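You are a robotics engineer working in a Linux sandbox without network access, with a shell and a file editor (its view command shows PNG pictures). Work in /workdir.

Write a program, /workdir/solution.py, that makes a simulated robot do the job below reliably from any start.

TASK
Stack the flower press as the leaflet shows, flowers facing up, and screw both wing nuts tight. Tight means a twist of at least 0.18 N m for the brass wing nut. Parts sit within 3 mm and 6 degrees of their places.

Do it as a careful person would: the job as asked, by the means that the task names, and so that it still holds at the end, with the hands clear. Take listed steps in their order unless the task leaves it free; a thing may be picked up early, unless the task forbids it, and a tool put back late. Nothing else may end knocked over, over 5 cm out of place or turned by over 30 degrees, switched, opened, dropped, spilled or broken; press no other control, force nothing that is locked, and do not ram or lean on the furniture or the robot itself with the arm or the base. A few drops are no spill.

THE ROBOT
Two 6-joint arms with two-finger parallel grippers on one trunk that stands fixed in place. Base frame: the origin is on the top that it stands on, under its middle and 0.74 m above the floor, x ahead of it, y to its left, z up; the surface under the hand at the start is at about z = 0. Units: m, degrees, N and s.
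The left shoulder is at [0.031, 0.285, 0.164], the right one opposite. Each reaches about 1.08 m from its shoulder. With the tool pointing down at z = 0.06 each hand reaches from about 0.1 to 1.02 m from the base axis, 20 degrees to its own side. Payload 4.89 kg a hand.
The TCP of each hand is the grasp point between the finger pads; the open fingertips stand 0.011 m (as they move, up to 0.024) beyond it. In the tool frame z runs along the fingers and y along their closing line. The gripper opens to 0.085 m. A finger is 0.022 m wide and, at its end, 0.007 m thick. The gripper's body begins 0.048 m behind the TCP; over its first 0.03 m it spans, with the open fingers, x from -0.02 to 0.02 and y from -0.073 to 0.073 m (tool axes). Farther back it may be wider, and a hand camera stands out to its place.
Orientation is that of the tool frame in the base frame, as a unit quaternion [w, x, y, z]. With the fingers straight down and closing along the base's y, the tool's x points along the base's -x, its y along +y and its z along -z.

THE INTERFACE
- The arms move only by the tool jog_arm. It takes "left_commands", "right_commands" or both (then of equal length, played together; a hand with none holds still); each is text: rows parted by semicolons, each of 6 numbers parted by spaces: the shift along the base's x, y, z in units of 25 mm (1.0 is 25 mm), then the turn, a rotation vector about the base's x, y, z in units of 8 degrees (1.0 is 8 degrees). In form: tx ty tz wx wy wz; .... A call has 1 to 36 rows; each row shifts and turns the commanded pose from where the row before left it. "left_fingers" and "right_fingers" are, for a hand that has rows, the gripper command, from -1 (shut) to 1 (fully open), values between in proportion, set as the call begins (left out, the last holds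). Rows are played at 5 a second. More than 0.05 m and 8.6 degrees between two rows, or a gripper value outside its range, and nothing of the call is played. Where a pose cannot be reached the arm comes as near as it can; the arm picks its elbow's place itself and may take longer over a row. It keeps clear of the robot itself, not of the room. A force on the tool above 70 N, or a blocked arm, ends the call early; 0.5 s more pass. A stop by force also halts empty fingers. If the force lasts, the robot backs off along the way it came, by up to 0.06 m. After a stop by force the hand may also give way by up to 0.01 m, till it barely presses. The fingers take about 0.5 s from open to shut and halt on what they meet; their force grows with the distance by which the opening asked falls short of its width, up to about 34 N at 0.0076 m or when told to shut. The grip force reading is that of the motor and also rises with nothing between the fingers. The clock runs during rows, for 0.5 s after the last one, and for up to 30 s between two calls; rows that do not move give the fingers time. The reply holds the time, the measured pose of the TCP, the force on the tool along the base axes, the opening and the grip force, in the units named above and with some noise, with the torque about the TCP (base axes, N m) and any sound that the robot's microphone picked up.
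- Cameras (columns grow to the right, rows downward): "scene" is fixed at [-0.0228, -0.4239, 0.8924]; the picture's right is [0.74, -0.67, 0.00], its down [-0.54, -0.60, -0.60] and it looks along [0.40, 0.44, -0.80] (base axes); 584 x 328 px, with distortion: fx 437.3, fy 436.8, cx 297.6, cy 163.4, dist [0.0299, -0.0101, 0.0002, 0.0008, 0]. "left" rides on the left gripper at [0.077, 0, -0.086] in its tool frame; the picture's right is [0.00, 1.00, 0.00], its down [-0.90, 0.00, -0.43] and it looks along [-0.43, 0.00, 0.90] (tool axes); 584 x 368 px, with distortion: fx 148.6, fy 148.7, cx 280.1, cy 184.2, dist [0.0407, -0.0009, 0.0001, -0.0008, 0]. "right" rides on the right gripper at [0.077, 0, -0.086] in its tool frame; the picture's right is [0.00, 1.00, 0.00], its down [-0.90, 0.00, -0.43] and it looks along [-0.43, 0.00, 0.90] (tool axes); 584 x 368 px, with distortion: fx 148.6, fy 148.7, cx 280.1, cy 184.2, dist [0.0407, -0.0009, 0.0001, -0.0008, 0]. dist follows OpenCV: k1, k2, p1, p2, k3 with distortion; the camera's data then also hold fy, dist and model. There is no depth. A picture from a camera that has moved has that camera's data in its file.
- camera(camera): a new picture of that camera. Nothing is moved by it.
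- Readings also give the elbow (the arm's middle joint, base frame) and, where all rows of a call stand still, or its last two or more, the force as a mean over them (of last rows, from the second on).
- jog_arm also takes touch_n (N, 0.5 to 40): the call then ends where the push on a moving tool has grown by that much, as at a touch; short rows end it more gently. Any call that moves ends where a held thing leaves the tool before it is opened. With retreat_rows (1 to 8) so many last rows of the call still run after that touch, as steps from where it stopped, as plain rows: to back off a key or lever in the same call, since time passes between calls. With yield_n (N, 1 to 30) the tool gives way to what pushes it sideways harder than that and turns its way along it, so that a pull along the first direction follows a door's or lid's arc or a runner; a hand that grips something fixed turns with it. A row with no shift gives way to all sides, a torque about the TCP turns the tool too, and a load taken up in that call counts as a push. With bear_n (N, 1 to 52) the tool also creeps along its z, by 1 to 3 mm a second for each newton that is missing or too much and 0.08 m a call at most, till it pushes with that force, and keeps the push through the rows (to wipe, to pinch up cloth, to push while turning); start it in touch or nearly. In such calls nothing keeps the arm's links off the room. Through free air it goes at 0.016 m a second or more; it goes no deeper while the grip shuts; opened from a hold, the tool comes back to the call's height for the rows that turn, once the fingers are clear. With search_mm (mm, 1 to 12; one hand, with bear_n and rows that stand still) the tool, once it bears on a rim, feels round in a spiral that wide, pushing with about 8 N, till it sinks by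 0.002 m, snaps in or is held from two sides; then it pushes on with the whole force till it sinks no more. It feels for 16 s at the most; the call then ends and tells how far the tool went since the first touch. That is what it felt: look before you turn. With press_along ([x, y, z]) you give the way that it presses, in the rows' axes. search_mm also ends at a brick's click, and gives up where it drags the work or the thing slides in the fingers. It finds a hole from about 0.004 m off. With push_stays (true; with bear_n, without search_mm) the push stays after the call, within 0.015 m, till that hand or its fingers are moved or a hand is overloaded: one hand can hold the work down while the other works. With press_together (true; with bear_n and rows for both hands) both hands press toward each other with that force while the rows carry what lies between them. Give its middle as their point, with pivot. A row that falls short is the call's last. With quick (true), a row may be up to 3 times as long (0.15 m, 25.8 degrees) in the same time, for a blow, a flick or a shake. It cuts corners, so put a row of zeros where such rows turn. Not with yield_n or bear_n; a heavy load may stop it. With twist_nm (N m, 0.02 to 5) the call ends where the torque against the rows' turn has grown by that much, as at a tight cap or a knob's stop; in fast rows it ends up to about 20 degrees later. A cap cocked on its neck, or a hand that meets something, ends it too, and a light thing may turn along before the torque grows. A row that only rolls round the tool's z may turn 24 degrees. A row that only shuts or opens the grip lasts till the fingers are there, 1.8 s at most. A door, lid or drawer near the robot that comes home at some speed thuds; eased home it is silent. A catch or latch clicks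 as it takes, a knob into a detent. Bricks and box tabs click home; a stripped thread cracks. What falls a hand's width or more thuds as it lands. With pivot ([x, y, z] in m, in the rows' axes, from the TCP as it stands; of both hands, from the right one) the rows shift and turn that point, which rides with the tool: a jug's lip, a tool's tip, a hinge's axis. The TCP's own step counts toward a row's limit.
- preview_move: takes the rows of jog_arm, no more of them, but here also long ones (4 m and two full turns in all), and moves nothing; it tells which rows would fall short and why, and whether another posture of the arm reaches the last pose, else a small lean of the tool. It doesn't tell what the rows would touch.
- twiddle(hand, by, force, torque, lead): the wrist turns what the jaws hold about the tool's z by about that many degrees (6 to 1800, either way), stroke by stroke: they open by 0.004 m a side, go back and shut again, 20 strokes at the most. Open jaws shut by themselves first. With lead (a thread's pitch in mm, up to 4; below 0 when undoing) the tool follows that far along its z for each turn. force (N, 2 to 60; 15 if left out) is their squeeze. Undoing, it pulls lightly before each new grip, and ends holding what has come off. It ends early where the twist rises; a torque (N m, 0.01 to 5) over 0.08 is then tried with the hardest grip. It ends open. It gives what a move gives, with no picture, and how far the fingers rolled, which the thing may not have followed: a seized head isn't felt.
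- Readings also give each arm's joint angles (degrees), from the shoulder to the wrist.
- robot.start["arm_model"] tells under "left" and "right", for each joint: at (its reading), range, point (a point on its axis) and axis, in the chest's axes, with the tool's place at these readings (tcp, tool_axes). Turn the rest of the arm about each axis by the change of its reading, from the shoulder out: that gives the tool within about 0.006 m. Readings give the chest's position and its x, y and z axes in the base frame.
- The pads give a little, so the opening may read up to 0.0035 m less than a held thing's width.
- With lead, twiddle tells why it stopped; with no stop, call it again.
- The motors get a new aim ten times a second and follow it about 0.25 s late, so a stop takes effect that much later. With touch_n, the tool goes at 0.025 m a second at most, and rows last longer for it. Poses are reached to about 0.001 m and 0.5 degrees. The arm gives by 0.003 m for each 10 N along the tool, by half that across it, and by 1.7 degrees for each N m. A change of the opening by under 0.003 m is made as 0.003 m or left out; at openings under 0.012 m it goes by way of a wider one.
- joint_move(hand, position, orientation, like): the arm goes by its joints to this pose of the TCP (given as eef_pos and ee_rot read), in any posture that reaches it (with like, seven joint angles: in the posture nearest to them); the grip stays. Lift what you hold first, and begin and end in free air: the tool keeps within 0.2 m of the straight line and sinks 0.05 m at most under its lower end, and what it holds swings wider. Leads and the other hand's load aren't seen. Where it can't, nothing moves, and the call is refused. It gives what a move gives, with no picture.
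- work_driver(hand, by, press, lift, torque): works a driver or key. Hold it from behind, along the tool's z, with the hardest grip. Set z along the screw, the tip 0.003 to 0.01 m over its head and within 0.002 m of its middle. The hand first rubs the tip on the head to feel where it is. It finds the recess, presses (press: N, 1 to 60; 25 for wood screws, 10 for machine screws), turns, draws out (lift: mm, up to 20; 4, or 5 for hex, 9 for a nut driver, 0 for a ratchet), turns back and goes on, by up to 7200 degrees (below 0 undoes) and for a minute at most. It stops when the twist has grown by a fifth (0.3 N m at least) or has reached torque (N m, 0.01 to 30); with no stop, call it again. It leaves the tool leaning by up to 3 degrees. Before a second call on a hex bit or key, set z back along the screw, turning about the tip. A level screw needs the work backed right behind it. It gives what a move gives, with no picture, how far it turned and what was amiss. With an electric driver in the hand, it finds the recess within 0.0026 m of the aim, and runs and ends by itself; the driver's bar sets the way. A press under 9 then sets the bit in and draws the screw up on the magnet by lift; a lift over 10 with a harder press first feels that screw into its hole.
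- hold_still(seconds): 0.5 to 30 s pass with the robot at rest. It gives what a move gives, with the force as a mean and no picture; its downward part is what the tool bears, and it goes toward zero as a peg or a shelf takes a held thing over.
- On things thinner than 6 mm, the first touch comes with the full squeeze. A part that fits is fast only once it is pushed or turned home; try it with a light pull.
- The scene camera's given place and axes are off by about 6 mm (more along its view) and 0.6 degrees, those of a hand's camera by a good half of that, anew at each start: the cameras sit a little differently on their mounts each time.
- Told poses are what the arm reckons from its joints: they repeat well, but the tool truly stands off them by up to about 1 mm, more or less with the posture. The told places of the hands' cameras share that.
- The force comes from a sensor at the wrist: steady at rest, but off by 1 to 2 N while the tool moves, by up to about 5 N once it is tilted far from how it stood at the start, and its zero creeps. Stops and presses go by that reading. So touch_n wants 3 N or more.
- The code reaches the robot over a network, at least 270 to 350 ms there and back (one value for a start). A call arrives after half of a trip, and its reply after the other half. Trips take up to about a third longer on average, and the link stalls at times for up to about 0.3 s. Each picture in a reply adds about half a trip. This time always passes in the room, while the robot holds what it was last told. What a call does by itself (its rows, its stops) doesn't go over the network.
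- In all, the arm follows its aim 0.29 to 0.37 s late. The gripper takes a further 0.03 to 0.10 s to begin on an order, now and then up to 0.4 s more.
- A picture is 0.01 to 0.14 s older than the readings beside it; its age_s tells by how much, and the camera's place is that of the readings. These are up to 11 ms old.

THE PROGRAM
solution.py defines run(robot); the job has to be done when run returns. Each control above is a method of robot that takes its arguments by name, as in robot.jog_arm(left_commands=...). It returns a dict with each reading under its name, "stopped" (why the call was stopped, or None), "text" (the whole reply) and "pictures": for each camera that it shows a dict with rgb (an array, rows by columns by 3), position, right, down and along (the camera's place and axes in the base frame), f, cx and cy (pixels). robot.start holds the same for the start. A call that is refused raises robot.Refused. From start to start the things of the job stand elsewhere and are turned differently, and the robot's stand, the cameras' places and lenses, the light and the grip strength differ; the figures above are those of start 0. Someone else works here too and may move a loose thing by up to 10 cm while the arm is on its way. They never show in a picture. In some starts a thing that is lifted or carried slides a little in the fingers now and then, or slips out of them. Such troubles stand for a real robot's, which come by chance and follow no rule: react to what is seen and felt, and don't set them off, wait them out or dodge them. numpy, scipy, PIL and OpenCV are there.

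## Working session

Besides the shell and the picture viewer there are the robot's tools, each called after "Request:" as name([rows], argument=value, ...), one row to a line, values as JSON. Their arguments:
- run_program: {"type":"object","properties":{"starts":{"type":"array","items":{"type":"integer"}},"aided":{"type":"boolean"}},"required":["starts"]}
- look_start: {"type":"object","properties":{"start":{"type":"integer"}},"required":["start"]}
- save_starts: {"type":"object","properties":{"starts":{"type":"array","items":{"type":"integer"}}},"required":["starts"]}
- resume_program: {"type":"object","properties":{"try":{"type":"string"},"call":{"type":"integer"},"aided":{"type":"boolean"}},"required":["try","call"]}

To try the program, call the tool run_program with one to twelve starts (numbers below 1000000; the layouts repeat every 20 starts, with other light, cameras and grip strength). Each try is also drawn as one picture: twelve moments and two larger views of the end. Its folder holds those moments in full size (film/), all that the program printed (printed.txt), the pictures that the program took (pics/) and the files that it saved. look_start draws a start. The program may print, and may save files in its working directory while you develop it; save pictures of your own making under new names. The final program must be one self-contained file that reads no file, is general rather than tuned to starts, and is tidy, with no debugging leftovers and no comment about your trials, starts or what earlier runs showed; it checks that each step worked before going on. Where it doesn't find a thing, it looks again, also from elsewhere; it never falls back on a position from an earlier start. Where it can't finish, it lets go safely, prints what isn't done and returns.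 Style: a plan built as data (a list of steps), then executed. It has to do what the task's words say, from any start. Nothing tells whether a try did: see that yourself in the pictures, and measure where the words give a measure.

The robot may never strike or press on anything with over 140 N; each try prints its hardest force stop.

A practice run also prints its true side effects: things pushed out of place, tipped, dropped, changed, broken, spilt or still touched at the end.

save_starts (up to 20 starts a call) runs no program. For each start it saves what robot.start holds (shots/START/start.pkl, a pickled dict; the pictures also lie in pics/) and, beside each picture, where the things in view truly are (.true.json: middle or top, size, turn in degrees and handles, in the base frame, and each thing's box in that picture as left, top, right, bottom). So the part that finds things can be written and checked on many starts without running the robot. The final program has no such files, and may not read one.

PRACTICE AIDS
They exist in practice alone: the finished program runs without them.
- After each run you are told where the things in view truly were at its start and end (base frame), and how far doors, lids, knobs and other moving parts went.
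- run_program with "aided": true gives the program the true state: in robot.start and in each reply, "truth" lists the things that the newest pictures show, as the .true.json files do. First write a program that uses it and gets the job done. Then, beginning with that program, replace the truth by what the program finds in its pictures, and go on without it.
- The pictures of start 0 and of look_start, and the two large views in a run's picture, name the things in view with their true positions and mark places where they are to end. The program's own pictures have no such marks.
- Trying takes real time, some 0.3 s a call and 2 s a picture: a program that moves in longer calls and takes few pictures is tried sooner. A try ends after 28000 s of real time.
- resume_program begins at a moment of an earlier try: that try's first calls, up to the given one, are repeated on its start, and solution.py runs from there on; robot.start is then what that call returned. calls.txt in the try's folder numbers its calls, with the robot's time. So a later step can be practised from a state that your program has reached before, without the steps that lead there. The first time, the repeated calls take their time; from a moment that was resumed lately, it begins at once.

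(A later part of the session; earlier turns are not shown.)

```bash
cd /workdir && cat dev/p3b_bench.py dev/debug.py dev/x10.py dev/resume.sh dev/lg.sh
```

```text
@functools.lru_cache(maxsize=None)
def hand_points(opening):
    """Points on the outside of the hand, in its tool frame."""
    tip, inner = tip_reach(opening) / MM, opening / 2 / MM
    slices = [(tip - back, (-half, half), (inner, inner + thick), spacing)
              for back, half, thick, spacing in ((0, 11, 7, 6), (18, 11, 9, 12), (30, 14, 18, 15),
                                                 (45, 20, 28, 15))]
    slices += [(-48, (-20, 20), (0, 64 + inner / 4.7), 15), (-55, (-50, -28), (0, 25), 25),
               (-72, (60, 98), (0, 22), 20), (-150, (-45, 45), (0, 45), 45),
               (-242, (-60, 60), (0, 60), 60)]

    def spread(low, high, spacing):
        return np.linspace(low, high, 1 + math.ceil((high - low) / spacing))

    return MM * np.array([[x, side * y, z] for z, xs, ys, spacing in slices for side in (-1, 1)
                          for x in spread(*xs, spacing) for y in spread(*ys, spacing)])


PUSH_GAP = 16 * MM  # between the middle of the shut fingers and what they are about to push


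class Bench:
    """What stands on the table, as level blocks and the leaning leaflet behind them."""

    def __init__(self, base):
        ahead = wrap(base.yaw - 90, 180)
        self.board = flat_pose(*base.p[:2], BOARD_TOP, ahead) @ Pose(BASE_SETBACK * X)
        self.edge = self.board.at_height(0) @ Pose(BOARD_SIZE[0] / 2 * X)
        self.leaflet = self.edge
        self.blocks = {"board": (self.board, BOARD_SIZE)}

    def mark_nuts(self, spots):
        """Replaces the blocks that stand for loose nuts."""
        for k in range(4):
            self.blocks.pop(("nut", k), None)
        for k, spot in enumerate(spots[:4]):
            self.blocks["nut", k] = Pose(spot + 8 * MM * Z), (30 * MM, 30 * MM)

    def height(self, points, margin=0.0):
        """The height of what lies under the points, with every block grown by the margin."""
        top = np.maximum(self.leaflet.to_local(points)[..., 0] + margin, 0) / LEAFLET_SLOPE
        for pose, size in self.blocks.values():
            local = np.abs(pose.to_local(points))
            inside = (local[..., 0] < size[0] / 2 + margin) & (local[..., 1] < size[1] / 2 + margin)
            top = np.maximum(top, inside * pose.p[2])
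        return top

    def clearance(self, points, margin=0.0):
        return points[..., 2] - self.height(points, margin)

    def fitted(self, grasp):
        """A grasp, held back so far that the fingertips are clear. None if that is more than it
        can spare, or if the rest of the hand has no room."""
        points = np.vstack([hand_points(grasp.opening), hand_points(grasp.width)])
        is_tip = points[:, 2] > 10 * MM

        def clear(part, backs):
            trials = grasp.pose.to_world(part - np.reshape(backs, (-1, 1, 1)) * Z)
            return self.clearance(trials, 1.2 * MM).min(axis=1) > 0

        if not clear(points, grasp.spare):
            return None
        backs = np.linspace(0, grasp.spare, 20)
        back = backs[np.argmax(clear(points[is_tip], backs))]
        if not clear(points[~is_tip], (back - MM, back + 15 * MM)).all():
            return None
        return replace(grasp, pose=grasp.pose.advanced(-back), grounded=back > 0,
                       cost=grasp.cost + 5 * max(1.5 - (grasp.spare - back) / MM, 0))

    def pushes(self, body, yaw, distance):
        """Places behind a body's points from which the shut fingers can push it along their
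        closing line, as grasps. Those that lead to a free part of the board come first."""
        options = []
        for angle, aside, side in itertools.product(range(0, 360, 45), (0, -8, 8, -16, 16), (-90, 90)):
            frame = flat_pose(*body.mean(axis=0)[:2], 0, yaw + angle) @ Pose(aside * MM * Y)
            local, way = frame.to_local(body), distance * frame.R[:, 0]
            ahead = local[np.abs(local[:, 1]) < 8 * MM]
            if len(ahead):
                rear = ahead[ahead[:, 0] < ahead[:, 0].min() + 10 * MM, 2]
                start = local[np.abs(local[:, 1]) < 22 * MM, 0].min() - PUSH_GAP
                pose = frame @ downward(start, 0, rear.min() + tip_reach(0), side)
                blocked = min(self.clearance(body + share * way, -MM).min() for share in (0.3, 0.6, 1))
                crowded = np.abs(self.height(body + way, 25 * MM) - BOARD_TOP).mean()
                cost = (crowded - 3 * min(blocked, 0) + 0.3 * abs(aside) * MM) / MM
                options.append(Grasp(pose, 0, 0, max(np.ptp(rear) - 4 * MM, 0), cost))
        return sorted(options, key=lambda option: option.cost)

    def on_leaflet(self, pose):
        """Whether a plate seen at a pose would have to be one of the leaflet's drawings."""
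        return self.leaflet.to_local(pose.p)[0] > -15 * MM

    def off_leaflet(self, pose):
        """The nearest pose at which the hand may turn freely."""
        beyond = self.leaflet.to_local(pose.p)[0] + 40 * MM
        return pose.shifted(-max(beyond, 0) * self.leaflet.R[:, 0])

    def settled(self, nut):
        """A measured nut's pose, corrected for the way it has to rest on what is under it."""
        for rest, near in ((0, 10), (90, 14), (120, 8)):
            if abs(nut.tilt - rest) < near:
                middle = Pose(nut.to_world(NUT_MIDDLE),
                              turn(np.cross(Z, nut.R[:, 2]), rest - nut.tilt) @ nut.R)
                nut = middle @ Pose(-NUT_MIDDLE)
        gap = self.clearance(nut.to_world(NUT_POINTS), -1.5 * MM).min()
        return nut.shifted(-gap * Z) if abs(gap) < 3.5 * MM else nut


@dataclass
class Grasp:
    """A pose at which to shut the jaws from an opening on a thing of some width."""
    pose: Pose
    width: float
    opening: float
    spare: float  # how far the hand may stay behind the pose
    cost: float
    square: bool = False  # a plate that is held so can be stacked
    grounded: bool = False  # the fingertips reach down to what the thing lies on

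    def resembles(self, other):
        apart = self.pose.inverse() @ other.pose
        return np.linalg.norm(apart.p[:2]) < 2 * MM and np.linalg.norm(to_rotvec(apart.R)) < 6


@dataclass
class NutGrip:
    """A way to hold the nut, in millimetres in its frame. The pads have to reach past each
    contact by the least cover, and if they can by the full one. They may stand beside the
    centre by the leeway."""
    axis: np.ndarray
    width: float
    centre: tuple
    contacts: list
    least: float
    full: float
    leeway: float
    cost: float


BY_BOSS = NutGrip(Y, 15.0, (0, 0, 7.5), [(0, 7.5)], 3, 5, leeway=6, cost=0)
BY_WING_TIPS = NutGrip(X, 34.6, (0, 0, 13.5), [(-17.3, 16.45), (17.3, 16.45)], 1.2, 6, leeway=6, cost=2)
BY_ENDS = NutGrip(Z, 18.6, (0, 0, 9.3), [(-11, 18.5), (11, 18.5)], 1.2, 5, leeway=7, cost=1)
BY_ONE_WING = [NutGrip(Y, 3.5, (side * 12, 0, 14), [(side * 12, 15)], 1, 4, leeway=5, cost=3)
               for side in (-1, 1)]
BY_CORNERS = [NutGrip(unit([side, 0, 1]), 18.6, (0, 0, 10), [(-side * 14.85, 5), (side * 15.55, 18.6)],
                      1.2, 5, leeway=4, cost=6) for side in (-1, 1)]
NUT_GRIPS = BY_BOSS, BY_WING_TIPS, BY_ENDS, *BY_ONE_WING, *BY_CORNERS
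PITCHES = -24, -16, -8, -4, 0, 4, 8, 16, 24
MOST_LEAN = 72.0  # of the tool, when it sets a nut down
MOST_TOTTER = 27.0  # from this tilt a nut still falls onto its seat


def can_stand_up(axis):
    """Whether a nut with this axis in the tool frame can be set down on its seat."""
    lean = angle_between(axis, -Z)
    return lean < 35 or (lean < MOST_LEAN + MOST_TOTTER and abs(heading(axis)) < 25)


def squared_up(held, line, middle):
    """A thing's pose in the tool frame, once the jaws have centred a point of it and turned a
    line of it to their closing line."""
    line = held.R @ line
    line = line * np.sign(line[1])
    axes = turn(np.cross(line, Y), angle_between(line, Y)) @ held.R
    return Pose(held.to_world(middle) * [1, 0, 1], axes) @ Pose(-middle)


def pinch(pose, body, contacts, least, full, width, cost):
    """The grasp along a pose's axes that has a body's points in the middle between the pads.
    These reach past each contact by the full cover, and have to by the least."""
    depth = pose.to_local(contacts)[..., 2].min(axis=1).max() + full
    points = pose.to_local(body)
    span = points[points[:, 2] < depth + MM, 1]
    place = np.array([0, (span.max() + span.min()) / 2, depth - tip_reach(width)])
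    return Grasp(pose @ Pose(place), width, round(np.ptp(span) + 10 * MM, 3), full - least, cost)


def nut_grasps(nut):
    """Grasps on a nut from above, best first."""
    options = []
    for grip, side, swivel, pitch, bank in itertools.product(
            NUT_GRIPS, (-1, 1), range(-16, 17, 8), PITCHES, range(-20, 21, 4)):
        line = side * nut.R @ grip.axis
        askew = abs(math.degrees(math.asin(np.clip(line[2], -1, 1))) - bank)
        if askew <= 20:
            axes = turn(Z, heading(line) - 90 + swivel) @ turn(X, bank) @ turn(Y, pitch) @ DOWN
            cost = grip.cost + 0.1 * abs(pitch) + 0.3 * max(abs(bank) - 4, 0) + 0.2 * abs(swivel)
            cost += 0.05 * askew + 0.2 * max(askew - 15, 0) + 5 * (not can_stand_up(nut.R[:, 2] @ axes))
            options += [(cost + share ** 2, grip, axes, share) for share in (0, -0.7, 0.7, -1, 1)]
    for cost, grip, axes, share in sorted(options, key=lambda option: option[0]):
        pose = Pose(nut.to_world(np.array(grip.centre) * MM), axes) @ Pose(share * grip.leeway * MM * X)
        faces = [[[x, y * WING_THICKNESS / 2 / MM, z] for y in (-1, 1)] for x, z in grip.contacts]
        yield pinch(pose, nut.to_world(NUT_POINTS), nut.to_world(np.array(faces) * MM),
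                    grip.least * MM, grip.full * MM, grip.width * MM, cost)


def plate_grasps(pose, thickness):
    """Grasps on a plate, best first: across its width or, if it leans steeply, by its faces.
    The slant runs from 0, along the plate's normal, to 90, down its slope."""
    high = 1 if pose.R[2, 1] > 0 else -1
    ahead = 0 if abs(wrap(pose.yaw - 60)) < 90 else 180
    section = np.array([[[0, y, z] for z in (0, -thickness)]
                        for y in np.linspace(high, -high, 14) * PLATE_WIDTH / 2])
    grasps = []
    for offset, flip, pitch, slant in itertools.product(
            (0, 20, -20, 40, -40, 60, -60, 76, -76), (0, 180), (0, 20, -20), (0, 10, 20, 30, 60, 75, 90)):
        axes = turn(X, -high * slant) @ turn(Z, ahead + flip) @ turn(Y, pitch) @ DOWN
        tool, cut = pose @ Pose(offset * MM * X, axes), pose.to_world(section + offset * MM * X)
        lean, askew = 180 - tool.tilt, min(slant, 90 - slant)
        square = abs(offset) <= 40 and pitch == slant == 0
        cost = 0.1 * (abs(offset) + abs(pitch) + lean) + 0.2 * askew + bool(flip) + 15 * (not square)
        if slant < 45:
            width = np.ptp(tool.to_local(cut)[..., 1])
            grasp = pinch(tool, cut.reshape(-1, 3), cut[[0, -1]], 3 * MM, thickness - 1.5 * MM, width, cost)
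        else:
            grasp = pinch(tool, cut.reshape(-1, 3), cut[:1], 12 * MM, 22 * MM, thickness, cost)
            grasp.opening += 6 * MM
        if lean < 52:
            grasps.append(replace(grasp, square=square))
    return sorted(grasps, key=lambda grasp: grasp.cost)


def plate_points(thickness):
    return np.array(list(itertools.product(np.linspace(-0.5, 0.5, 25) * PLATE_LENGTH,
                                           np.linspace(-0.5, 0.5, 9) * PLATE_WIDTH, (0, -thickness))))


def touchdowns(home, thickness):
    """Poses in which a plate has one long edge on the risers under a place, the flattest first."""
    for roll, side, yaw in itertools.product(range(0, 80, 10), (-1, 1), (0, 180)):
        edge = np.array([0, side * PLATE_WIDTH / 2, -thickness])
        place = edge * Y * (0.7 if roll else 1)
        yield (home.at_height(RISER_TOP) @ Pose(np.zeros(3), turn(Z, yaw))
               @ Pose(place, turn(X, -side * roll)) @ Pose(-edge))
import pickle as _pickle, sys as _sys
_LOG = open('dev_log.txt', 'w'); _VIEWS = open('views.pkl', 'wb'); _N = [0, 0]
def _fmt(a):
    if isinstance(a, np.ndarray): return '[' + ' '.join('%.4f' % v if abs(v) < 1 else '%.2f' % v for v in a.ravel()) + ']'
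    if isinstance(a, (float, np.floating)): return '%.4g' % a
    if isinstance(a, Pose): return 'P(%s yaw %.1f tilt %.1f)' % (_fmt(a.p), a.yaw, a.tilt)
    if isinstance(a, (list, tuple)): return '(' + ' '.join(_fmt(v) for v in a) + ')'
    return str(a)
def log(*a):
    _LOG.write('#%d ' % _N[0] + ' '.join(_fmt(v) for v in a) + '\n'); _LOG.flush()
class _Spy:
    def __init__(s, r): s._r = r; s.clock = 0; s.start = r.start; s.truth = r.start.get('truth')
    def __getattr__(s, n):
        f = getattr(s._r, n)
        if not callable(f) or isinstance(f, type): return f
        def g(**k):
            _N[0] += 1
            r = f(**k)
            if 'truth' in r: s.truth = r['truth']
            if r.get('stopped') and 'as much as was asked' not in r['stopped']: log('  STOP', n, r['stopped'][:250])
            extra = [l for l in r['text'].split('\n') if not l.startswith(('left', 'right', 'chest', 'clock', 'taken', 'stopped', 'truth', 'every row', 'stops so far', 'head pan'))]
            if extra and n != 'preview_move': log('  TEXT', n, ' | '.join(extra)[:400])
            s.clock = r.get('clock', getattr(s, 'clock', 0))
            return r
        return g
_look = Hand.look
def _look2(self):
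    v = _look(self)
    d = dict(v.__dict__); d['rgb'] = v.rgb.astype(np.uint8); d['tool'] = (v.tool.p, v.tool.R); d['mount'] = v.mount.copy()
    d['call'] = _N[0]; d['by'] = _sys._getframe(1).f_code.co_name + '<' + _sys._getframe(2).f_code.co_name; d['truth'] = getattr(self.robot, 'truth', None)
    _pickle.dump(d, _VIEWS); _VIEWS.flush()
    return v
Hand.look = _look2
def nut_truth(robot): return [(t['centre'], t['yaw'], t['tilt']) for t in (robot.truth or []) if 'nut' in t['name']]
def resumed(robot, mount, bolts, top):
    robot = _Spy(robot)
    if 'arm_model' not in robot.start:
        robot.start = dict(robot.start, arm_model={'left': {'point': [[0.06, 0.42, 0]]}, 'right': {'point': [[0.06, -0.42, 0]]}})
    j = Job(robot); j.hand.mount[:] = np.array(mount) / 1000
    j.bolts = [np.array([*b, BOLT_TOP]) for b in bolts]; j.stack_top = top
    j.places[BASE] = flat_pose(*np.mean(j.bolts, axis=0)[:2], 0.027, heading(j.bolts[1] - j.bolts[0]))
    return robot, j
def nutinfo(p):
    return 'c %s axis head %.0f tilt %.1f roll %.1f span %.0f low %.1f' % (np.round(p.to_world(9.4*MM*Z)*1000, 1), heading(p.R[:,2]), p.tilt, math.degrees(math.asin(p.R[2,0])), p.yaw, p.to_world(NUT_POINTS)[:,2].min()*1000)

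def _save_state(job, name):
    d = {k: v for k, v in job.__dict__.items() if k not in ('hand', 'idle', 'overview', 'tried')}
    def enc(o):
        if isinstance(o, Pose): return 'Pose(np.array(%r), np.array(%r))' % (o.p.round(6).tolist(), o.R.round(8).tolist())
        if isinstance(o, np.ndarray): return 'np.array(%r)' % o.round(7).tolist()
        if isinstance(o, Plate): return {BASE: 'BASE', YELLOW: 'YELLOW', PINK: 'PINK', BLUE: 'BLUE', WHITE: 'WHITE', TOP: 'TOP'}[o]
        if isinstance(o, Bench): return '_bench(%s)' % enc(o.__dict__)
        if isinstance(o, dict): return '{' + ','.join(enc(k) + ':' + enc(v) for k, v in o.items()) + '}'
        if isinstance(o, tuple): return '(' + ''.join(enc(v) + ',' for v in o) + ')'
        if isinstance(o, list): return '[' + ','.join(enc(v) for v in o) + ']'
        if isinstance(o, np.floating): return repr(float(o))
        return repr(o)
    with open('states.txt', 'a') as f: f.write('%d\t%s\t%s\t%s\n' % (_N[0], name, enc(job.hand.mount), enc(d)))
def _bench(d):
    b = Bench.__new__(Bench); b.__dict__.update(d); return b
_succeeds = succeeds
def succeeds(robot, name, action, *a):
    if a and isinstance(a[0], Job):
        a[0].hand.rest(); _save_state(a[0], name)
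    return _succeeds(robot, name, action, *a)
_run = run
def run(robot): _run(_Spy(robot))
def _resume(robot, call, name, mount, d):
    robot = _Spy(robot); _N[0] = call
    j = Job(robot); j.hand.mount[:] = mount; j.__dict__.update(d)
    j.homes = j.homes or dict(j.places)
    k = [s.name for s in PLAN].index(name)
    print([s.name for s in execute(robot, j, PLAN[k:])])
def plate_truth(robot, plate):
    key = 'top' if plate is TOP else plate.name.split()[0]
    return [(t['centre'], t['yaw'], t['tilt']) for t in (robot.truth or []) if key in t['name']]

_hover = Job.hover_plate; _drops = {}; _rng = []
def _r(self):
    if not _rng: _rng.append(np.random.default_rng(int(abs(self.hand.mount[0]) * 1e9)))
    return _rng[0]
def _hover2(self, plate, held, seat):
    rng = _r(self)
    if plate not in _drops: _drops[plate] = int(rng.random() < 0.7)
    if _drops[plate]:
        _drops[plate] -= 1
        home = self.homes[plate].p
        f = rng.uniform(0.55, 0.98)
        pose = seat.at_height(BOLT_TOP + plate.thickness + 20 * MM)
        pose = pose.shifted((home - seat.p) * [1, 1, 0] * (1 - f)) @ held.inverse()
        self.travel(pose, height=pose.p[2])
        self.taken_from = None
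        self.hand.grip(62 * MM); self.hand.rest(); self.hand.look()
        log("DROP", plate.name, f, plate_truth(self.hand.robot, plate), self.places[BASE].p)
        raise Trouble("test drop")
    return _hover(self, plate, held, seat)
Job.hover_plate = _hover2
_set_down = Job.set_down
def _set_down2(self, held, axes, place):
    rng, key = _r(self), len(self.turned)
    if key not in _drops: _drops[key] = int(rng.random() < 0.7)
    if _drops[key]:
        _drops[key] -= 1
        f = rng.uniform(0.2, 1.0)
        p = self.hand.pose.p * (1 - f) + place * f
        self.travel(downward(*p[:2], 0.15, lean_and_yaw(axes)[1]))
        self.taken_from = None
        self.hand.grip(62 * MM); self.hand.rest(); self.hand.hold = self.hand.robot.hold_still(seconds=2); self.hand.look()
        log("DROP nut", f, nut_truth(self.hand.robot), self.places[BASE].p)
        raise Trouble("test drop")
    return _set_down(self, held, axes, place)
Job.set_down = _set_down2
#!/bin/bash
# resume.sh RUN 'step name substring' [nth] : builds a solution that resumes at that step's start; prints the call number
cd /workdir; python3 - "$@" <<'P'
import sys,glob
rows=[l.rstrip('\n').split('\t') for l in open(glob.glob('runs/%s*/states.txt'%sys.argv[1])[0])]
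r=[x for x in rows if sys.argv[2] in x[1]][int(sys.argv[3]) if len(sys.argv)>3 else 0]
open('dev/res.py','w').write('def run(robot): _resume(robot, %s, %r, %s, %s)\n'%tuple(r)); print('call',r[0],r[1])
P
dev/build.sh res
#!/bin/bash
# lg.sh RUN PATTERN : compact log lines
grep -E "$2" /workdir/runs/$1*/dev_log.txt | sed -E 's/(\.[0-9]{4})[0-9]+/\1/g; s/; the commanded pose is now the measured one//; s/stopped in row/row/; s/ \(right hand\)//' | cut -c1-${3:-200}
```

```bash
cd /workdir && cat dev/p2_vision.py dev/p2a_search.py
```

```text
class View:
    """A picture of a hand's camera, tied to the tool pose at which it was taken."""

    def __init__(self, picture, tcp, opening, mount):
        self.rgb = picture["rgb"].astype(np.float32)
        self.size = np.array(self.rgb.shape[1::-1])
        self.focal = np.array([picture["f"], picture.get("fy", picture["f"])])
        self.centre = np.array([picture["cx"], picture["cy"]])
        self.dist = np.array(picture.get("dist", np.zeros(5)), float)
        axes = np.column_stack([picture["right"], picture["down"], picture["along"]])
        self.tool = Pose(np.array(tcp), Rotation.from_matrix(axes @ CAMERA_AXES.T).as_matrix())
        self.opening = opening
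        self.mount = mount

    def camera(self, mount=None):
        mount = self.mount if mount is None else mount
        return self.tool @ Pose(CAMERA_PLACE, CAMERA_AXES).nudged(mount)

    def project(self, points, mount=None):
        local = self.camera(mount).to_local(points)
        depth = np.maximum(local[..., 2], 1e-3)
        x, y = np.clip(local[..., 0] / depth, -3, 3), np.clip(local[..., 1] / depth, -3, 3)
        k1, k2, p1, p2, k3 = self.dist
        r2 = x * x + y * y
        radial = 1 + r2 * (k1 + r2 * (k2 + r2 * k3))
        u = x * radial + 2 * p1 * x * y + p2 * (r2 + 2 * x * x)
        v = y * radial + 2 * p2 * x * y + p1 * (r2 + 2 * y * y)
        return np.stack([u, v], -1) * self.focal + self.centre

    def sample(self, pixels, image=None):
        """Interpolated values at an array of rows by columns by 2 pixel places."""
        image = self.rgb if image is None else image
        return cv2.remap(image, pixels.astype(np.float32), None, cv2.INTER_CUBIC,
                         borderMode=cv2.BORDER_REPLICATE)

    def balanced(self):
        """The picture without its colour cast: most of what it shows is grey or white."""
        colours = self.rgb[: self.size[1] * 2 // 3 : 2, ::2].reshape(-1, 3)
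        colours = tint(colours[(colours.min(axis=1) > 45) & (colours.max(axis=1) < 250)])[:, :2]
        cast = np.zeros(2)
        for spread in (0.25, 0.15, 0.08, 0.08):
            near = np.linalg.norm(colours - cast, axis=1) < spread
            cast = np.median(colours[near], axis=0) if near.any() else cast
        gains = np.exp([-cast[0], 0, cast[1]])
        return np.minimum(self.rgb * gains / gains.min(), 255).astype(np.float32)

    def paint(self, image, value, pose, size, depth=0.0):
        """Sets the pixels of an image that show a block, given by the pose of its upper face."""
        steps = np.linspace(-0.5, 0.5, 9)
        points = pose.to_world(list(itertools.product(steps * size[0], steps * size[1], (0, -depth))))
        pixels = self.project(points[self.camera().to_local(points)[:, 2] > 0.02])
        if len(pixels):
            cv2.fillConvexPoly(image, cv2.convexHull(np.int32(pixels.round())), value)

    def facing(self, pose):
        """The cosine of the angle at which the camera looks onto a face."""
        return unit(self.camera().p - pose.p) @ pose.R[:, 2]

    def sees(self, points, border=4):
        """Which points lie inside the picture and are not hidden by the hand itself."""
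        pixels = self.project(points)
        seen = np.all((pixels > border) & (pixels < self.size - 1 - border), axis=-1)
        seen &= self.camera().to_local(points)[..., 2] > 0.01
        eye = CAMERA_PLACE + self.mount[:3]
        rays = self.tool.to_local(points) - eye
        tip, inner = tip_reach(self.opening) + 3 * MM, self.opening / 2 - 3 * MM
        for x, front in ((20 * MM, -15 * MM), (12 * MM, tip), (0, tip), (-12 * MM, tip)):
            share = (x - eye[0]) / np.minimum(rays[..., 0], -1e-9)
            side = np.abs(eye[1] + share * rays[..., 1])
            ahead = eye[2] + share * rays[..., 2]
            outer = inner + 18 * MM + np.clip(tip - 20 * MM - ahead, 0, 40 * MM)
            fingers = (ahead < front) & (side > inner) & (side < outer)
            body = (ahead < -32 * MM) & (side < outer)
            seen &= ~((share < 1) & (fingers | body))
        return seen


def other_face(pose, thickness):
    return pose @ Pose(-thickness * Z, turn(X, 180))


def plate_outline():
    """Points on the edges of a plate's upper face, with the directions that lead off it."""
    points, outward = [], []
    for sign in (-1, 1):
        for x in np.linspace(-0.47, 0.47, 28) * PLATE_LENGTH:
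            points.append([x, sign * PLATE_WIDTH / 2, 0])
            outward.append(sign * Y)
        for y in np.linspace(-0.42, 0.42, 12) * PLATE_WIDTH:
            points.append([sign * PLATE_LENGTH / 2, y, 0])
            outward.append(sign * X)
        for angle in range(0, 360, 30):
            radial = turn(Z, angle) @ X
            points.append(sign * HOLE_OFFSET * X + HOLE_RADIUS * radial)
            outward.append(-radial)
    return np.array(points), np.array(outward)


OUTLINE, OUTWARD = plate_outline()
ON_HOLE = np.abs(OUTLINE[:, 1]) < HOLE_RADIUS * 1.01
ON_HOLE &= np.abs(OUTLINE[:, 0]) < HOLE_OFFSET + HOLE_RADIUS * 1.01
EDGE_BIAS = 0.2  # pixels by which blur may make a bright face look larger or smaller
CLOSE_REACHES = 4 * MM, 1.5 * MM, MM


@dataclass
class Edges:
    """Where a view shows points of a plate's outline, measured across the edge."""
    view: View
    points: np.ndarray
    pixels: np.ndarray
    normals: np.ndarray
    expected: int

    def misfit(self, pose, mount=None):
        drawn = self.view.project(pose.to_world(self.points), mount)
        return np.sum((drawn - self.pixels) * self.normals, axis=1)


def find_edges(view, pose, thickness, reach, use=True, solid=False):
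    """Looks up to reach metres either way for the first colour step off the plate's face. For a
    solid colour, where the flanks look like the face, it takes the nearest step off the body."""
    points, outward = pose.to_world(OUTLINE), OUTWARD @ pose.R.T
    pixels = view.project(points)
    along = unit(view.project(points + MM * np.cross(pose.R[:, 2], outward)) - pixels)
    across = view.project(points + MM * outward) - pixels
    normals = unit(across - along * np.sum(across * along, axis=1, keepdims=True))
    scale = np.sum(across * normals, axis=1) / MM
    flank = np.sum((view.project(points - thickness * pose.R[:, 2]) - pixels) * normals, axis=1)
    points -= np.outer(solid & ~ON_HOLE & (flank > 0), thickness * pose.R[:, 2])
    pixels = view.project(points)
    usable = use & view.sees(points) & view.sees(points + 2 * MM * outward) & (scale > 200)
    usable &= view.facing(pose) > 0.25
    if reach < 2 * MM:
        usable &= np.where(ON_HOLE, scale * HOLE_RADIUS > 2.2, solid | (flank < 0.3) | (flank > 3.5))
    else:
        usable &= ~ON_HOLE
    steps = np.arange(-16, 16.01, 0.25)
    line = pixels[:, None] + steps[:, None] * normals[:, None]
    spread = np.where(ON_HOLE, 0.3, 1.0)[:, None, None] * along[:, None]
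    profile = sum(view.sample(line + k * spread) for k in (-1, 0, 1)) / 3
    profile = cv2.GaussianBlur(profile, (15, 1), 2.0)
    slope = np.linalg.norm(np.gradient(profile, steps, axis=1), axis=2)
    window = np.abs(steps) <= np.clip(reach * scale, 1.5, 14)[:, None]
    peak = np.zeros_like(window)
    peak[:, 1:-1] = (slope[:, 1:-1] >= slope[:, :-2]) & (slope[:, 1:-1] > slope[:, 2:])
    strongest = np.max(slope * window, axis=1, keepdims=True)
    peak &= window & (slope > np.maximum(6.0, 0.45 * strongest))
    index = np.flatnonzero(usable & peak.any(axis=1))
    at = np.argmin(np.where(peak[index], np.abs(steps) if solid else steps, np.inf), axis=1)
    before, top, after = (slope[index, at + k] for k in (-1, 0, 1))
    offset = steps[at] + 0.125 * (before - after) / (before - 2 * top + after)
    found = pixels[index] + offset[:, None] * normals[index]
    return Edges(view, pose.to_local(points[index]), found, normals[index], int(usable.sum()))


def fit_plate(views, pose, thickness, slack, reaches=(12 * MM, *CLOSE_REACHES), **options):
    """Fits a plate's upper face to the views. Slack is the expected error of each of the
    pose's six numbers. Returns the pose and the share of its outline that the views confirm."""
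    state, slack = np.zeros(7), np.array([*slack, EDGE_BIAS])
    for reach in reaches:
        edges = [find_edges(view, pose.nudged((state * slack)[:6]), thickness, reach, **options)
                 for view in views]

        def misfit(share):
            step = share * slack
            moved = pose.nudged(step[:6])
            return np.concatenate([e.misfit(moved) + step[6] for e in edges] + [0.3 * share])

        blur = 1.0 if reach > 2 * MM else 0.3
        fit = least_squares(misfit, state, loss="cauchy", f_scale=blur)
        state = fit.x
    confirmed = np.sum(np.abs(fit.fun[:-7]) < 0.6)
    return pose.nudged((state * slack)[:6]), confirmed / max(sum(e.expected for e in edges), 30)


def calibrate(views, plates, mount):
    """Finds how the camera really sits on the hand, from level plates (pose, thickness) seen in
    many views. Changes mount in place and returns the plates' poses and the median misfit."""
    poses = [pose for pose, _ in plates]
    units = np.array([MM, MM, MM, 0.01, 0.01, 0.01])
    for reach in (8 * MM, *CLOSE_REACHES):
        edges = [(k, find_edges(view, pose, plates[k][1], reach))
                 for k, pose in enumerate(poses) for view in views]
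        edges = [(k, e) for k, e in edges if len(e.points) > 8]

        def moved(state):
            return [pose.nudged(units * [x, y, 0, 0, 0, yaw])
                    for pose, (x, y, yaw) in zip(poses, state[7:].reshape(-1, 3))]

        def misfit(state):
            now, trial = moved(state), mount + state[:6] * units
            return np.concatenate([e.misfit(now[k], trial) + state[6] for k, e in edges]
                                  + [0.01 * state])

        fit = least_squares(misfit, np.zeros(7 + 3 * len(poses)), loss="cauchy",
                            f_scale=1.0 if reach > 2 * MM else 0.3)
        mount += fit.x[:6] * units
        poses = moved(fit.x)
    return poses, float(np.median(np.abs(fit.fun)))


def tint(rgb):
    """A colour's log ratios red over green and green over blue, and its log brightness."""
    logs = np.log(np.maximum(rgb, 0) + 3)
    return np.stack([logs[..., 0] - logs[..., 1], logs[..., 1] - logs[..., 2], logs.mean(-1)], -1)


def tint_distance(rgb, colour):
    """How far colours are from a tint, of which a bright picture may clip some channels."""
    shades = np.exp([colour[0], 0, -colour[1]])
    weakest = np.argmin(shades)
    exposure = np.minimum(rgb[..., weakest] / shades[weakest], 300 / shades.max())
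    expected = np.minimum(exposure[..., None] * shades + 3 * (shades - 1), 255)
    return np.linalg.norm((tint(rgb) - tint(expected))[..., :2], axis=-1)


class Map:
    """The work area as seen from above, pieced together from views. It shows the level z, or,
    given a bench, the surface that far above the bench."""

    CELL = 2 * MM

    def __init__(self, views, z, bench=None):
        xs, ys = (np.arange(a, b, self.CELL) for a, b in zip(*WORK_AREA))
        self.points = np.stack([*np.meshgrid(xs, ys, indexing="ij"),
                                np.full((len(xs), len(ys)), z)], -1)
        if bench:
            self.points[..., 2] += bench.height(self.points)
        self.rgb = np.zeros(self.points.shape, np.float32)
        steepest = np.zeros(self.points.shape[:2])
        for view in views:
            rays = unit(view.camera().p - self.points)
            steep = rays[..., 2] * view.sees(self.points)
            for distance in np.arange(10, 110, 14) * MM if bench else ():
                steep *= bench.clearance(self.points + distance * rays) > 0
            better = steep > steepest
            self.rgb[better] = view.sample(view.project(self.points), view.balanced())[better]
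            steepest = np.maximum(steep, steepest)
        self.seen = steepest > 0.4

    def brass_spots(self):
        """The middles of brass blobs of about a wing nut's size."""
        brass = cv2.blur(brassiness(self.rgb) * self.seen, (3, 3))
        _, labels, stats, _ = cv2.connectedComponentsWithStats(np.uint8(brass > 0.06))
        areas = stats[:, 4] * (self.CELL / MM) ** 2
        return [np.median(self.points[labels == label], axis=0)
                for label, area in enumerate(areas) if 100 < area < 1800]

    def likeness(self, colour):
        """How much each cell looks like a plate of this tint; a white one has to be bright."""
        distance = tint_distance(self.rgb, colour)
        if colour == WHITE.tint:
            whiteness = 2 * tint(self.rgb)[..., 2] - 10 * np.maximum(distance - 0.06, 0)
            return np.maximum(whiteness, np.percentile(whiteness[self.seen], 30))
        return np.exp(-0.5 * (distance / (0.05 + 0.12 * np.linalg.norm(colour))) ** 2)

    def plates(self, colour, count):
        """The poses of the best plate-shaped patches of a tint, best first."""
        likeness = self.likeness(colour).astype(np.float32)
        likeness[~self.seen] = np.median(likeness[self.seen])
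        rows, columns = likeness.shape
        side = int(math.hypot(rows, columns))
        length, width = (int(size / self.CELL) for size in (PLATE_LENGTH, PLATE_WIDTH))
        best, yaws = np.zeros_like(likeness), np.zeros_like(likeness)
        for yaw in range(0, 180, 5):
            warp = cv2.getRotationMatrix2D((columns / 2, rows / 2), 90 - yaw, 1)
            warp[:, 2] += (side - columns) / 2, (side - rows) / 2
            turned = cv2.warpAffine(likeness, warp, (side, side), borderMode=cv2.BORDER_REPLICATE)
            inside = cv2.blur(turned, (length - 5, width - 5))
            flanks, ends = cv2.blur(turned, (length - 5, 3)), cv2.blur(turned, (3, width - 5))
            around = [np.roll(flanks, k * (width // 2 + 4), 0) for k in (-1, 1)]
            around += [np.roll(ends, k * (length // 2 + 7), 1) for k in (-1, 1)]
            score = inside - (np.max(around, 0) + np.mean(around, 0)) / 2
            score = cv2.warpAffine(score, warp, (columns, rows), flags=cv2.WARP_INVERSE_MAP)
            yaws[score > best] = yaw
            best = np.maximum(best, score)
        best *= self.seen
        found = []
        while len(found) < count and best.max() > 0.2:
            cell = np.unravel_index(np.argmax(best), best.shape)
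            found.append(flat_pose(*self.points[cell], yaws[cell]))
            away = np.abs(found[-1].to_local(self.points))
            best[(away[..., 0] < 0.8 * PLATE_LENGTH) & (away[..., 1] < 0.8 * PLATE_WIDTH)] = 0
        return found


def face_of(view, pose):
    """The colour of a plate's face, and whether its middle strip carries a print."""
    spots = [[[x, y, 0] for x in np.linspace(-40, 40, 41)] for y in (-21, -9, -5, 0, 5, 9, 21)]
    points = pose.to_world(np.array(spots) * MM)
    colours, seen = view.sample(view.project(points), view.balanced()), view.sees(points)
    if seen[1:-1].sum() < 50:
        return None, False
    strip = tint(colours[1:-1][seen[1:-1]])
    off = np.abs(strip - np.median(strip, axis=0)) / [0.1, 0.15, 0.25]
    log("      print", np.mean(off.max(axis=1) > 1))
    return np.median(colours[seen], axis=0), np.mean(off.max(axis=1) > 1) > 0.1


def bolt_tip(view, guess):
    """The middle of a steel bolt's tip that is seen from straight above, against the wood."""
    steps = np.linspace(-7, 7, 57) * MM
    offsets = np.stack([*np.meshgrid(steps, steps), np.zeros((57, 57))], -1)
    radius = np.linalg.norm(offsets, axis=-1)
    for _ in range(4):
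        rgb = view.sample(view.project(guess + offsets), view.balanced())
        warmth = rgb[..., 0] - rgb[..., 2]
        wood = np.median(warmth[(radius > 6 * MM) & (radius < 7 * MM)])
        steel = np.clip((0.8 - warmth / max(wood, 10)) / 0.6, 0, 1) * (radius < 6 * MM)
        if not 12 < steel.sum() * (steps[1] - steps[0]) ** 2 / MM ** 2 < 60:
            return None
        guess = guess + np.tensordot(steel, offsets, 2) / steel.sum()
    return guess


def find_leaflet(views, edge):
    """The foot line of the leaflet behind the board's edge: where the views agree on its print."""
    across, up = np.meshgrid(np.linspace(-0.2, 0.2, 140), np.linspace(0.005, 0.2, 70))
    face = np.stack([up * LEAFLET_SLOPE, across, up], -1)
    greys = [view.rgb.mean(axis=-1) for view in views]
    seen = np.array([view.sees(edge.to_world(face + 30 * MM * X)) for view in views])

    def agreement(foot):
        images = [view.sample(view.project(foot.to_world(face)), grey)
                  for view, grey in zip(views, greys)]
        prints = seen * [cv2.GaussianBlur(image, (0, 0), 0.8) - cv2.GaussianBlur(image, (0, 0), 4)
                         for image in images]
        squares = np.sum(prints ** 2, axis=0)
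        return np.sum(prints.sum(axis=0) ** 2 - squares) / np.sum(squares * (seen.sum(axis=0) - 1))

    foot = edge @ Pose(36 * MM * X)
    for count, gap, yaw in ((12, 3 * MM, 2.0), (3, MM, 0.7), (2, 0.4 * MM, 0.3)):
        foot = max((foot @ flat_pose(i * gap, 0, 0, k * yaw)
                    for i in range(-count, count + 1) for k in range(-2, 3)), key=agreement)
    log("leaflet", edge.to_local(foot.p), foot.yaw, agreement(foot))
    return foot if agreement(foot) > 0.4 else edge


def plate_probes():
    """Points on a plate's face and in four rows a little way off its sides, and for the latter
    the directions that lead off it."""
    steps = np.linspace(-1, 1, 7)
    face = [[85 * x, y, 0, 0, 0, 0] for x in steps for y in (-23, -12, 12, 23)]
    flanks = [[80 * x, side * 32, 0, 0, side, 0] for side in (-1, 1) for x in steps]
    ends = [[side * 97, 20 * y, 0, side, 0, 0] for side in (-1, 1) for y in steps]
    return np.hsplit(np.array(face + flanks + ends) * MM, 2)


PROBES, OFF_PLATE = plate_probes()


class PlateSearch:
    """Seeks a plate that may lie tilted in any way, as a patch of a tint in several views.
    A state is the middle of its upper face, then its yaw, pitch and roll in degrees."""

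    def __init__(self, views, plate, colour, bench):
        self.views, self.plate, self.colour, self.bench = views, plate, colour, bench
        self.evidence = []
        for view in views:
            likeness, doubt = self.likeness(view), self.doubt(view)
            self.evidence.append(np.float32(np.dstack([likeness * (1 - doubt), 1 - likeness * doubt])))
        self.random = np.random.default_rng(0)

    def likeness(self, view):
        """How much each pixel looks like the plate. A white one is warmer than the bluish board,
        and brighter unless it is shaded."""
        rgb = cv2.blur(view.balanced(), (3, 3))
        distance = tint_distance(rgb, self.colour)
        if self.colour != WHITE.tint:
            return np.exp(-(distance / (0.06 + 0.25 * np.linalg.norm(self.colour))) ** 4)
        spots = self.bench.board.to_world(np.mgrid[-0.14:0.14:15j, -0.32:0.32:30j, 0:1].T[0])
        tints = np.float32(tint(rgb))
        tints -= np.median(view.sample(view.project(spots), tints)[view.sees(spots)], axis=0)
        warmth, brightness = tints[..., 0] + tints[..., 1], tints[..., 2]
        likeness = np.clip(12 * warmth + 1.5 * brightness - 0.25, 0, 1) * (distance < 0.1)
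        return cv2.morphologyEx(likeness, cv2.MORPH_OPEN, np.ones((3, 3)))

    def doubt(self, view):
        """Where the tint may be that of something else: the room and the leaflet, for white the
        table too, and for brown the kit's wood and card."""
        doubt, board = np.ones(view.rgb.shape[:2], np.uint8), self.bench.board
        if self.colour == WHITE.tint:
            view.paint(doubt, 0, board, np.array(BOARD_SIZE) - 10 * MM)
        else:
            view.paint(doubt, 0, board @ Pose(-30 * MM * X), (0.4, 1.0))
        for name, (pose, size) in sorted(self.bench.blocks.items(), key=lambda item: item[1][0].p[2]):
            if self.colour == BROWN and name not in ("board", self.plate):
                view.paint(doubt, 1, pose, size, pose.p[2] - BOARD_TOP)
                view.paint(doubt, int(name not in (YELLOW, PINK, BLUE, WHITE)), pose, size)
        return doubt

    def contrast(self, places, axes):
        """For many poses, how much more the face looks like the plate than its surroundings do."""
        sums = np.array([0.05, 0.2])
        for view, evidence in zip(self.views, self.evidence):
            eyes = (view.camera().p - places)[:, None] @ axes
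            flank_in_view = np.sum((eyes - PROBES) * OFF_PLATE, axis=-1, keepdims=True) > 0
            probes = PROBES - flank_in_view * self.plate.thickness * Z
            points = places[:, None] + probes @ axes.transpose(0, 2, 1)
            seen = np.clip(2 * unit(eyes)[..., 2], 0, 1) * view.sees(points)
            sums = sums + np.clip(view.sample(view.project(points), evidence), 0, 1) * seen[..., None]
        face, around = np.split(sums[..., 0] / sums[..., 1], 2, axis=1)
        around = around.reshape(len(places), 4, -1).mean(axis=-1)
        return face.mean(axis=1) - (around.max(axis=1) + around.mean(axis=1)) / 2

    @staticmethod
    def axes(states):
        return Rotation.from_euler("ZYX", states[..., 3:], degrees=True).as_matrix()

    def score(self, states):
        return self.contrast(states[:, :3], self.axes(states))

    def refined(self, state):
        """The best pose near a state: trials are drawn from the best ones of the round before."""
        spread = np.diag(np.square([15 * MM, 15 * MM, 15 * MM, 8, 12, 15]))
        for _ in range(14):
            trials = self.random.multivariate_normal(state, spread, 400)
            best = trials[np.argsort(-self.score(trials))[:40]]
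            spread = 0.3 * spread + 0.7 * (best - state).T @ (best - state) / len(best)
            state = best.mean(axis=0)
        return Pose(state[:3], self.axes(state))

    def merit(self, pose):
        return self.contrast(pose.p[None], pose.R[None])[0]

    def anywhere(self):
        """Rough poses in the whole work area, each with its merit."""
        low, high = WORK_AREA
        states = self.random.uniform([*low, 15 * MM, -90, -20, -70], [*high, 80 * MM, 90, 20, 70], (30000, 6))
        scores = self.score(states)
        for _ in range(4):
            best = states[np.argmax(scores)]
            pose = self.refined(best)
            for place in (best, pose.p):
                scores[np.linalg.norm(states[:, :2] - place[:2], axis=1) < 60 * MM] = -1
            log("   patch", pose, self.merit(pose))
            if self.merit(pose) > 0.3 and np.all((pose.p > [*low, 0]) & (pose.p < [*high, 0.12])):
                yield self.merit(pose), pose

    def near(self, guess):
        """Poses near a guess whose outline the views confirm, each with its merit."""
        for roll in (-65, -30, 0, 30, 65):
            rough = self.refined(np.array([*guess.p, guess.yaw, 0, roll]))
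            for solid in {False, self.colour == BROWN} if self.merit(rough) > 0.2 else ():
                pose, share = fit_plate(self.views, rough, self.plate.thickness, FREE, solid=solid)
                log("   near", solid, pose, pose.R[:, 2], self.merit(pose), share)
                if self.merit(pose) > 0.3 and share > 0.6:
                    yield share + self.merit(pose) / 2, pose


def search(method, views, plate, bench, *arguments):
    """What a method of PlateSearch finds for either side of a plate, best first."""
    found = [item for colour in {plate.tint, BROWN}
             for item in method(PlateSearch(views, plate, colour, bench), *arguments)]
    return sorted((item for item in found if not bench.on_leaflet(item[1])), key=lambda item: -item[0])
```

```bash
cd /workdir && dev/lg.sh 020_start109 'STEP|TROUBLE|DROP|grasp|nut |preview|STOP|took|set down' 230 | tail -70
```

```text
#290 DROP white pad 0.9338 (((0.254 0.106 0.075) -90 55)) [0.2651 0.0902 0.0270]
#290 TROUBLE stack the white pad test drop
#293 STEP stack the white pad 556.9
#322    preview every row is in reach
#323    preview right hand would fall short: row 6, 7, 8, 9, 10, 11, 12, 13, 14, 15 (row 6: the arm would meet the other arm; short by 0.008 m and 13.0 degrees; no clear posture reaches the last pose from here)
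#324    preview every row is in reach
#336    took 0.008 0.008 False [-0.2716 1.62 -0.2580] [-2.60 0.8000 6.80]
#357    took 0.052 0.052 False [-0.0475 -0.4540 -0.0785] [-0.1000 -0.2000 0.6000]
#370 STEP stack the wooden top 706.4
#390    took 0.052 0.052 False [-0.2212 -0.0709 -0.1785] [-0.3000 0.3000 0.0000]
#394 DROP wooden top 0.5801 (((0.355 0.09 0.027) -90 180)) [0.2651 0.0902 0.0270]
#394 TROUBLE stack the wooden top test drop
#397 STEP stack the wooden top 748.2
#420    took 0.052 0.052 False [-0.0157 -0.2997 -0.0785] [0.2000 0.5000 -0.1000]
#433 TROUBLE stack the wooden top the wooden top does not lie flat on the stack
#436 STEP stack the wooden top 814.4
#462    took 0.052 0.052 False [-0.1879 -0.2673 -0.4785] [0.2000 0.3000 0.5000]
#488 STEP screw the first wing nut tight 913.8
#513 nut None 0 (((0.462 0.268 0.018) -113 90) ((0.434 0.021 0.018) -59 90))
#522 nut None 0 (((0.462 0.268 0.018) -113 90) ((0.434 0.021 0.018) -59 90))
#531 nut None 0 (((0.462 0.268 0.018) -113 90) ((0.434 0.021 0.018) -59 90))
#532 TROUBLE screw the first wing nut tight the hand cannot reach its aim
#535 STEP screw the first wing nut tight 997.3
#560 nut None 0 (((0.462 0.268 0.018) -113 90) ((0.434 0.021 0.018) -59 90))
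#569 nut None 0 (((0.462 0.268 0.018) -113 90) ((0.434 0.021 0.018) -59 90))
#578 nut None 0 (((0.462 0.268 0.018) -113 90) ((0.434 0.021 0.018) -59 90))
#579 TROUBLE screw the first wing nut tight the hand cannot reach its aim
#582 STEP screw the first wing nut tight 1083
#607 nut None 0 (((0.462 0.268 0.018) -113 90) ((0.434 0.021 0.018) -59 90))
#616 nut None 0 (((0.462 0.268 0.018) -113 90) ((0.434 0.021 0.018) -59 90))
#617 TROUBLE screw the first wing nut tight the hand cannot reach its aim
#620 STEP screw the first wing nut tight 1152
#645 nut None 0 (((0.462 0.268 0.018) -113 90) ((0.434 0.021 0.018) -59 90))
#654 nut None 0 (((0.462 0.268 0.018) -113 90) ((0.434 0.021 0.018) -59 90))
#663 nut None 0 (((0.462 0.268 0.018) -113 90) ((0.434 0.021 0.018) -59 90))
#672 nut None 0 (((0.462 0.268 0.018) -113 90) ((0.434 0.021 0.018) -59 90))
#681 nut None 0 (((0.462 0.268 0.018) -113 90) ((0.434 0.021 0.018) -59 90))
#690 nut None 0 (((0.462 0.268 0.018) -113 90) ((0.434 0.021 0.018) -59 90))
#699 nut c [434.6  20.7  19.2] axis head -153 tilt 83.8 roll 20.9 span -60 low 10.9 0.7458 (((0.462 0.268 0.018) -113 90) ((0.434 0.021 0.018) -59 90))
#699 grasp 0.0346 ([-0.0621 -0.0319 0.0000] 27.2) [0.4304 0.0199 0.0360] True
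#710    took 0.0346 0.0339 True [-0.5256 1.32 0.0754] [-1.30 1.30 4.90]
#713 set down row 6: the force on the tool changed by as much as was asked; the commanded pose now lies on the row's line, as far along as the tool got [0.1873 0.4439 0.6671] 0.0339 [-3.90 4.60 4.20]
#725 nut c [266.  112.3  82.5] axis head -178 tilt 2.1 roll 2.1 span 8 low 72.8 0.725 (((0.462 0.268 0.018) -113 90) ((0.266 0.113 0.08) 7 0))
#725 grasp 0.015 ([0.0000 -0.0000 0.0000] -171.7) [0.2660 0.1123 0.0980] False
#739    took 0.015 0.0152 False [0.2540 0.3548 -0.6348] [-0.1000 0.2000 0.8000]
#843   STOP jog_arm row 3: the torque grew by the amount asked
#851 STEP screw the second wing nut tight 1597
#876 nut None 0 (((0.462 0.268 0.018) -113 90) ((0.264 0.018 0.08) -6 0))
#885 nut None 0 (((0.462 0.268 0.018) -113 90) ((0.264 0.018 0.08) -6 0))
#894 nut None 0 (((0.462 0.268 0.018) -113 90) ((0.264 0.018 0.08) -6 0))
#895 TROUBLE screw the second wing nut tight the hand cannot reach its aim
#898 STEP screw the second wing nut tight 1682
#923 nut None 0 (((0.462 0.268 0.018) -113 90) ((0.264 0.018 0.08) -6 0))
#932 nut None 0 (((0.462 0.268 0.018) -113 90) ((0.264 0.018 0.08) -6 0))
#941 nut None 0 (((0.462 0.268 0.018) -113 90) ((0.264 0.018 0.08) -6 0))
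#950 nut None 0 (((0.462 0.268 0.018) -113 90) ((0.264 0.018 0.08) -6 0))
#959 nut None 0 (((0.462 0.268 0.018) -113 90) ((0.264 0.018 0.08) -6 0))
#968 nut None 0 (((0.462 0.268 0.018) -113 90) ((0.264 0.018 0.08) -6 0))
#977 nut None 0 (((0.462 0.268 0.018) -113 90) ((0.264 0.018 0.08) -6 0))
#986 nut c [462.4 268.4  18.8] axis head 156 tilt 94.9 roll 18.5 span 67 low 11.1 0.8121 (((0.462 0.268 0.018) -113 90) ((0.264 0.018 0.08) -6 0))
#986 grasp 0.0346 ([0.0637 -0.0287 0.0000] -24.25) [0.4582 0.2689 0.0360] True
#995    took 0.0346 0.0339 True [-0.1553 0.1283 0.1439] [0.3000 -1.20 6.40]
#998 set down row 6: the force on the tool changed by as much as was asked; the commanded pose now lies on the row's line, as far along as the tool got [-0.0677 0.2315 0.1240] 0.0339 [-3.80 4.20 5.00]
#1010 nut c [264.1 113.   82.8] axis head 83 tilt 2.2 roll -0.5 span 158 low 73.1 0.7038 (((0.264 0.113 0.08) -22 0) ((0.264 0.018 0.08) -6 0))
#1010 grasp 0.015 ([0.0000 -0.0000 0.0000] -21.51) [0.2640 0.1130 0.0980] False
#1021    took 0.015 0.0152 False [-0.1416 -0.2191 0.5652] [0.1000 0.7000 0.5000]
#1119   STOP jog_arm row 3: the torque grew by the amount asked
#1126 STEP check the second wing nut 2123
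#1146 STEP check the first wing nut 2157
#1166 STEP take the hand away 2190
```

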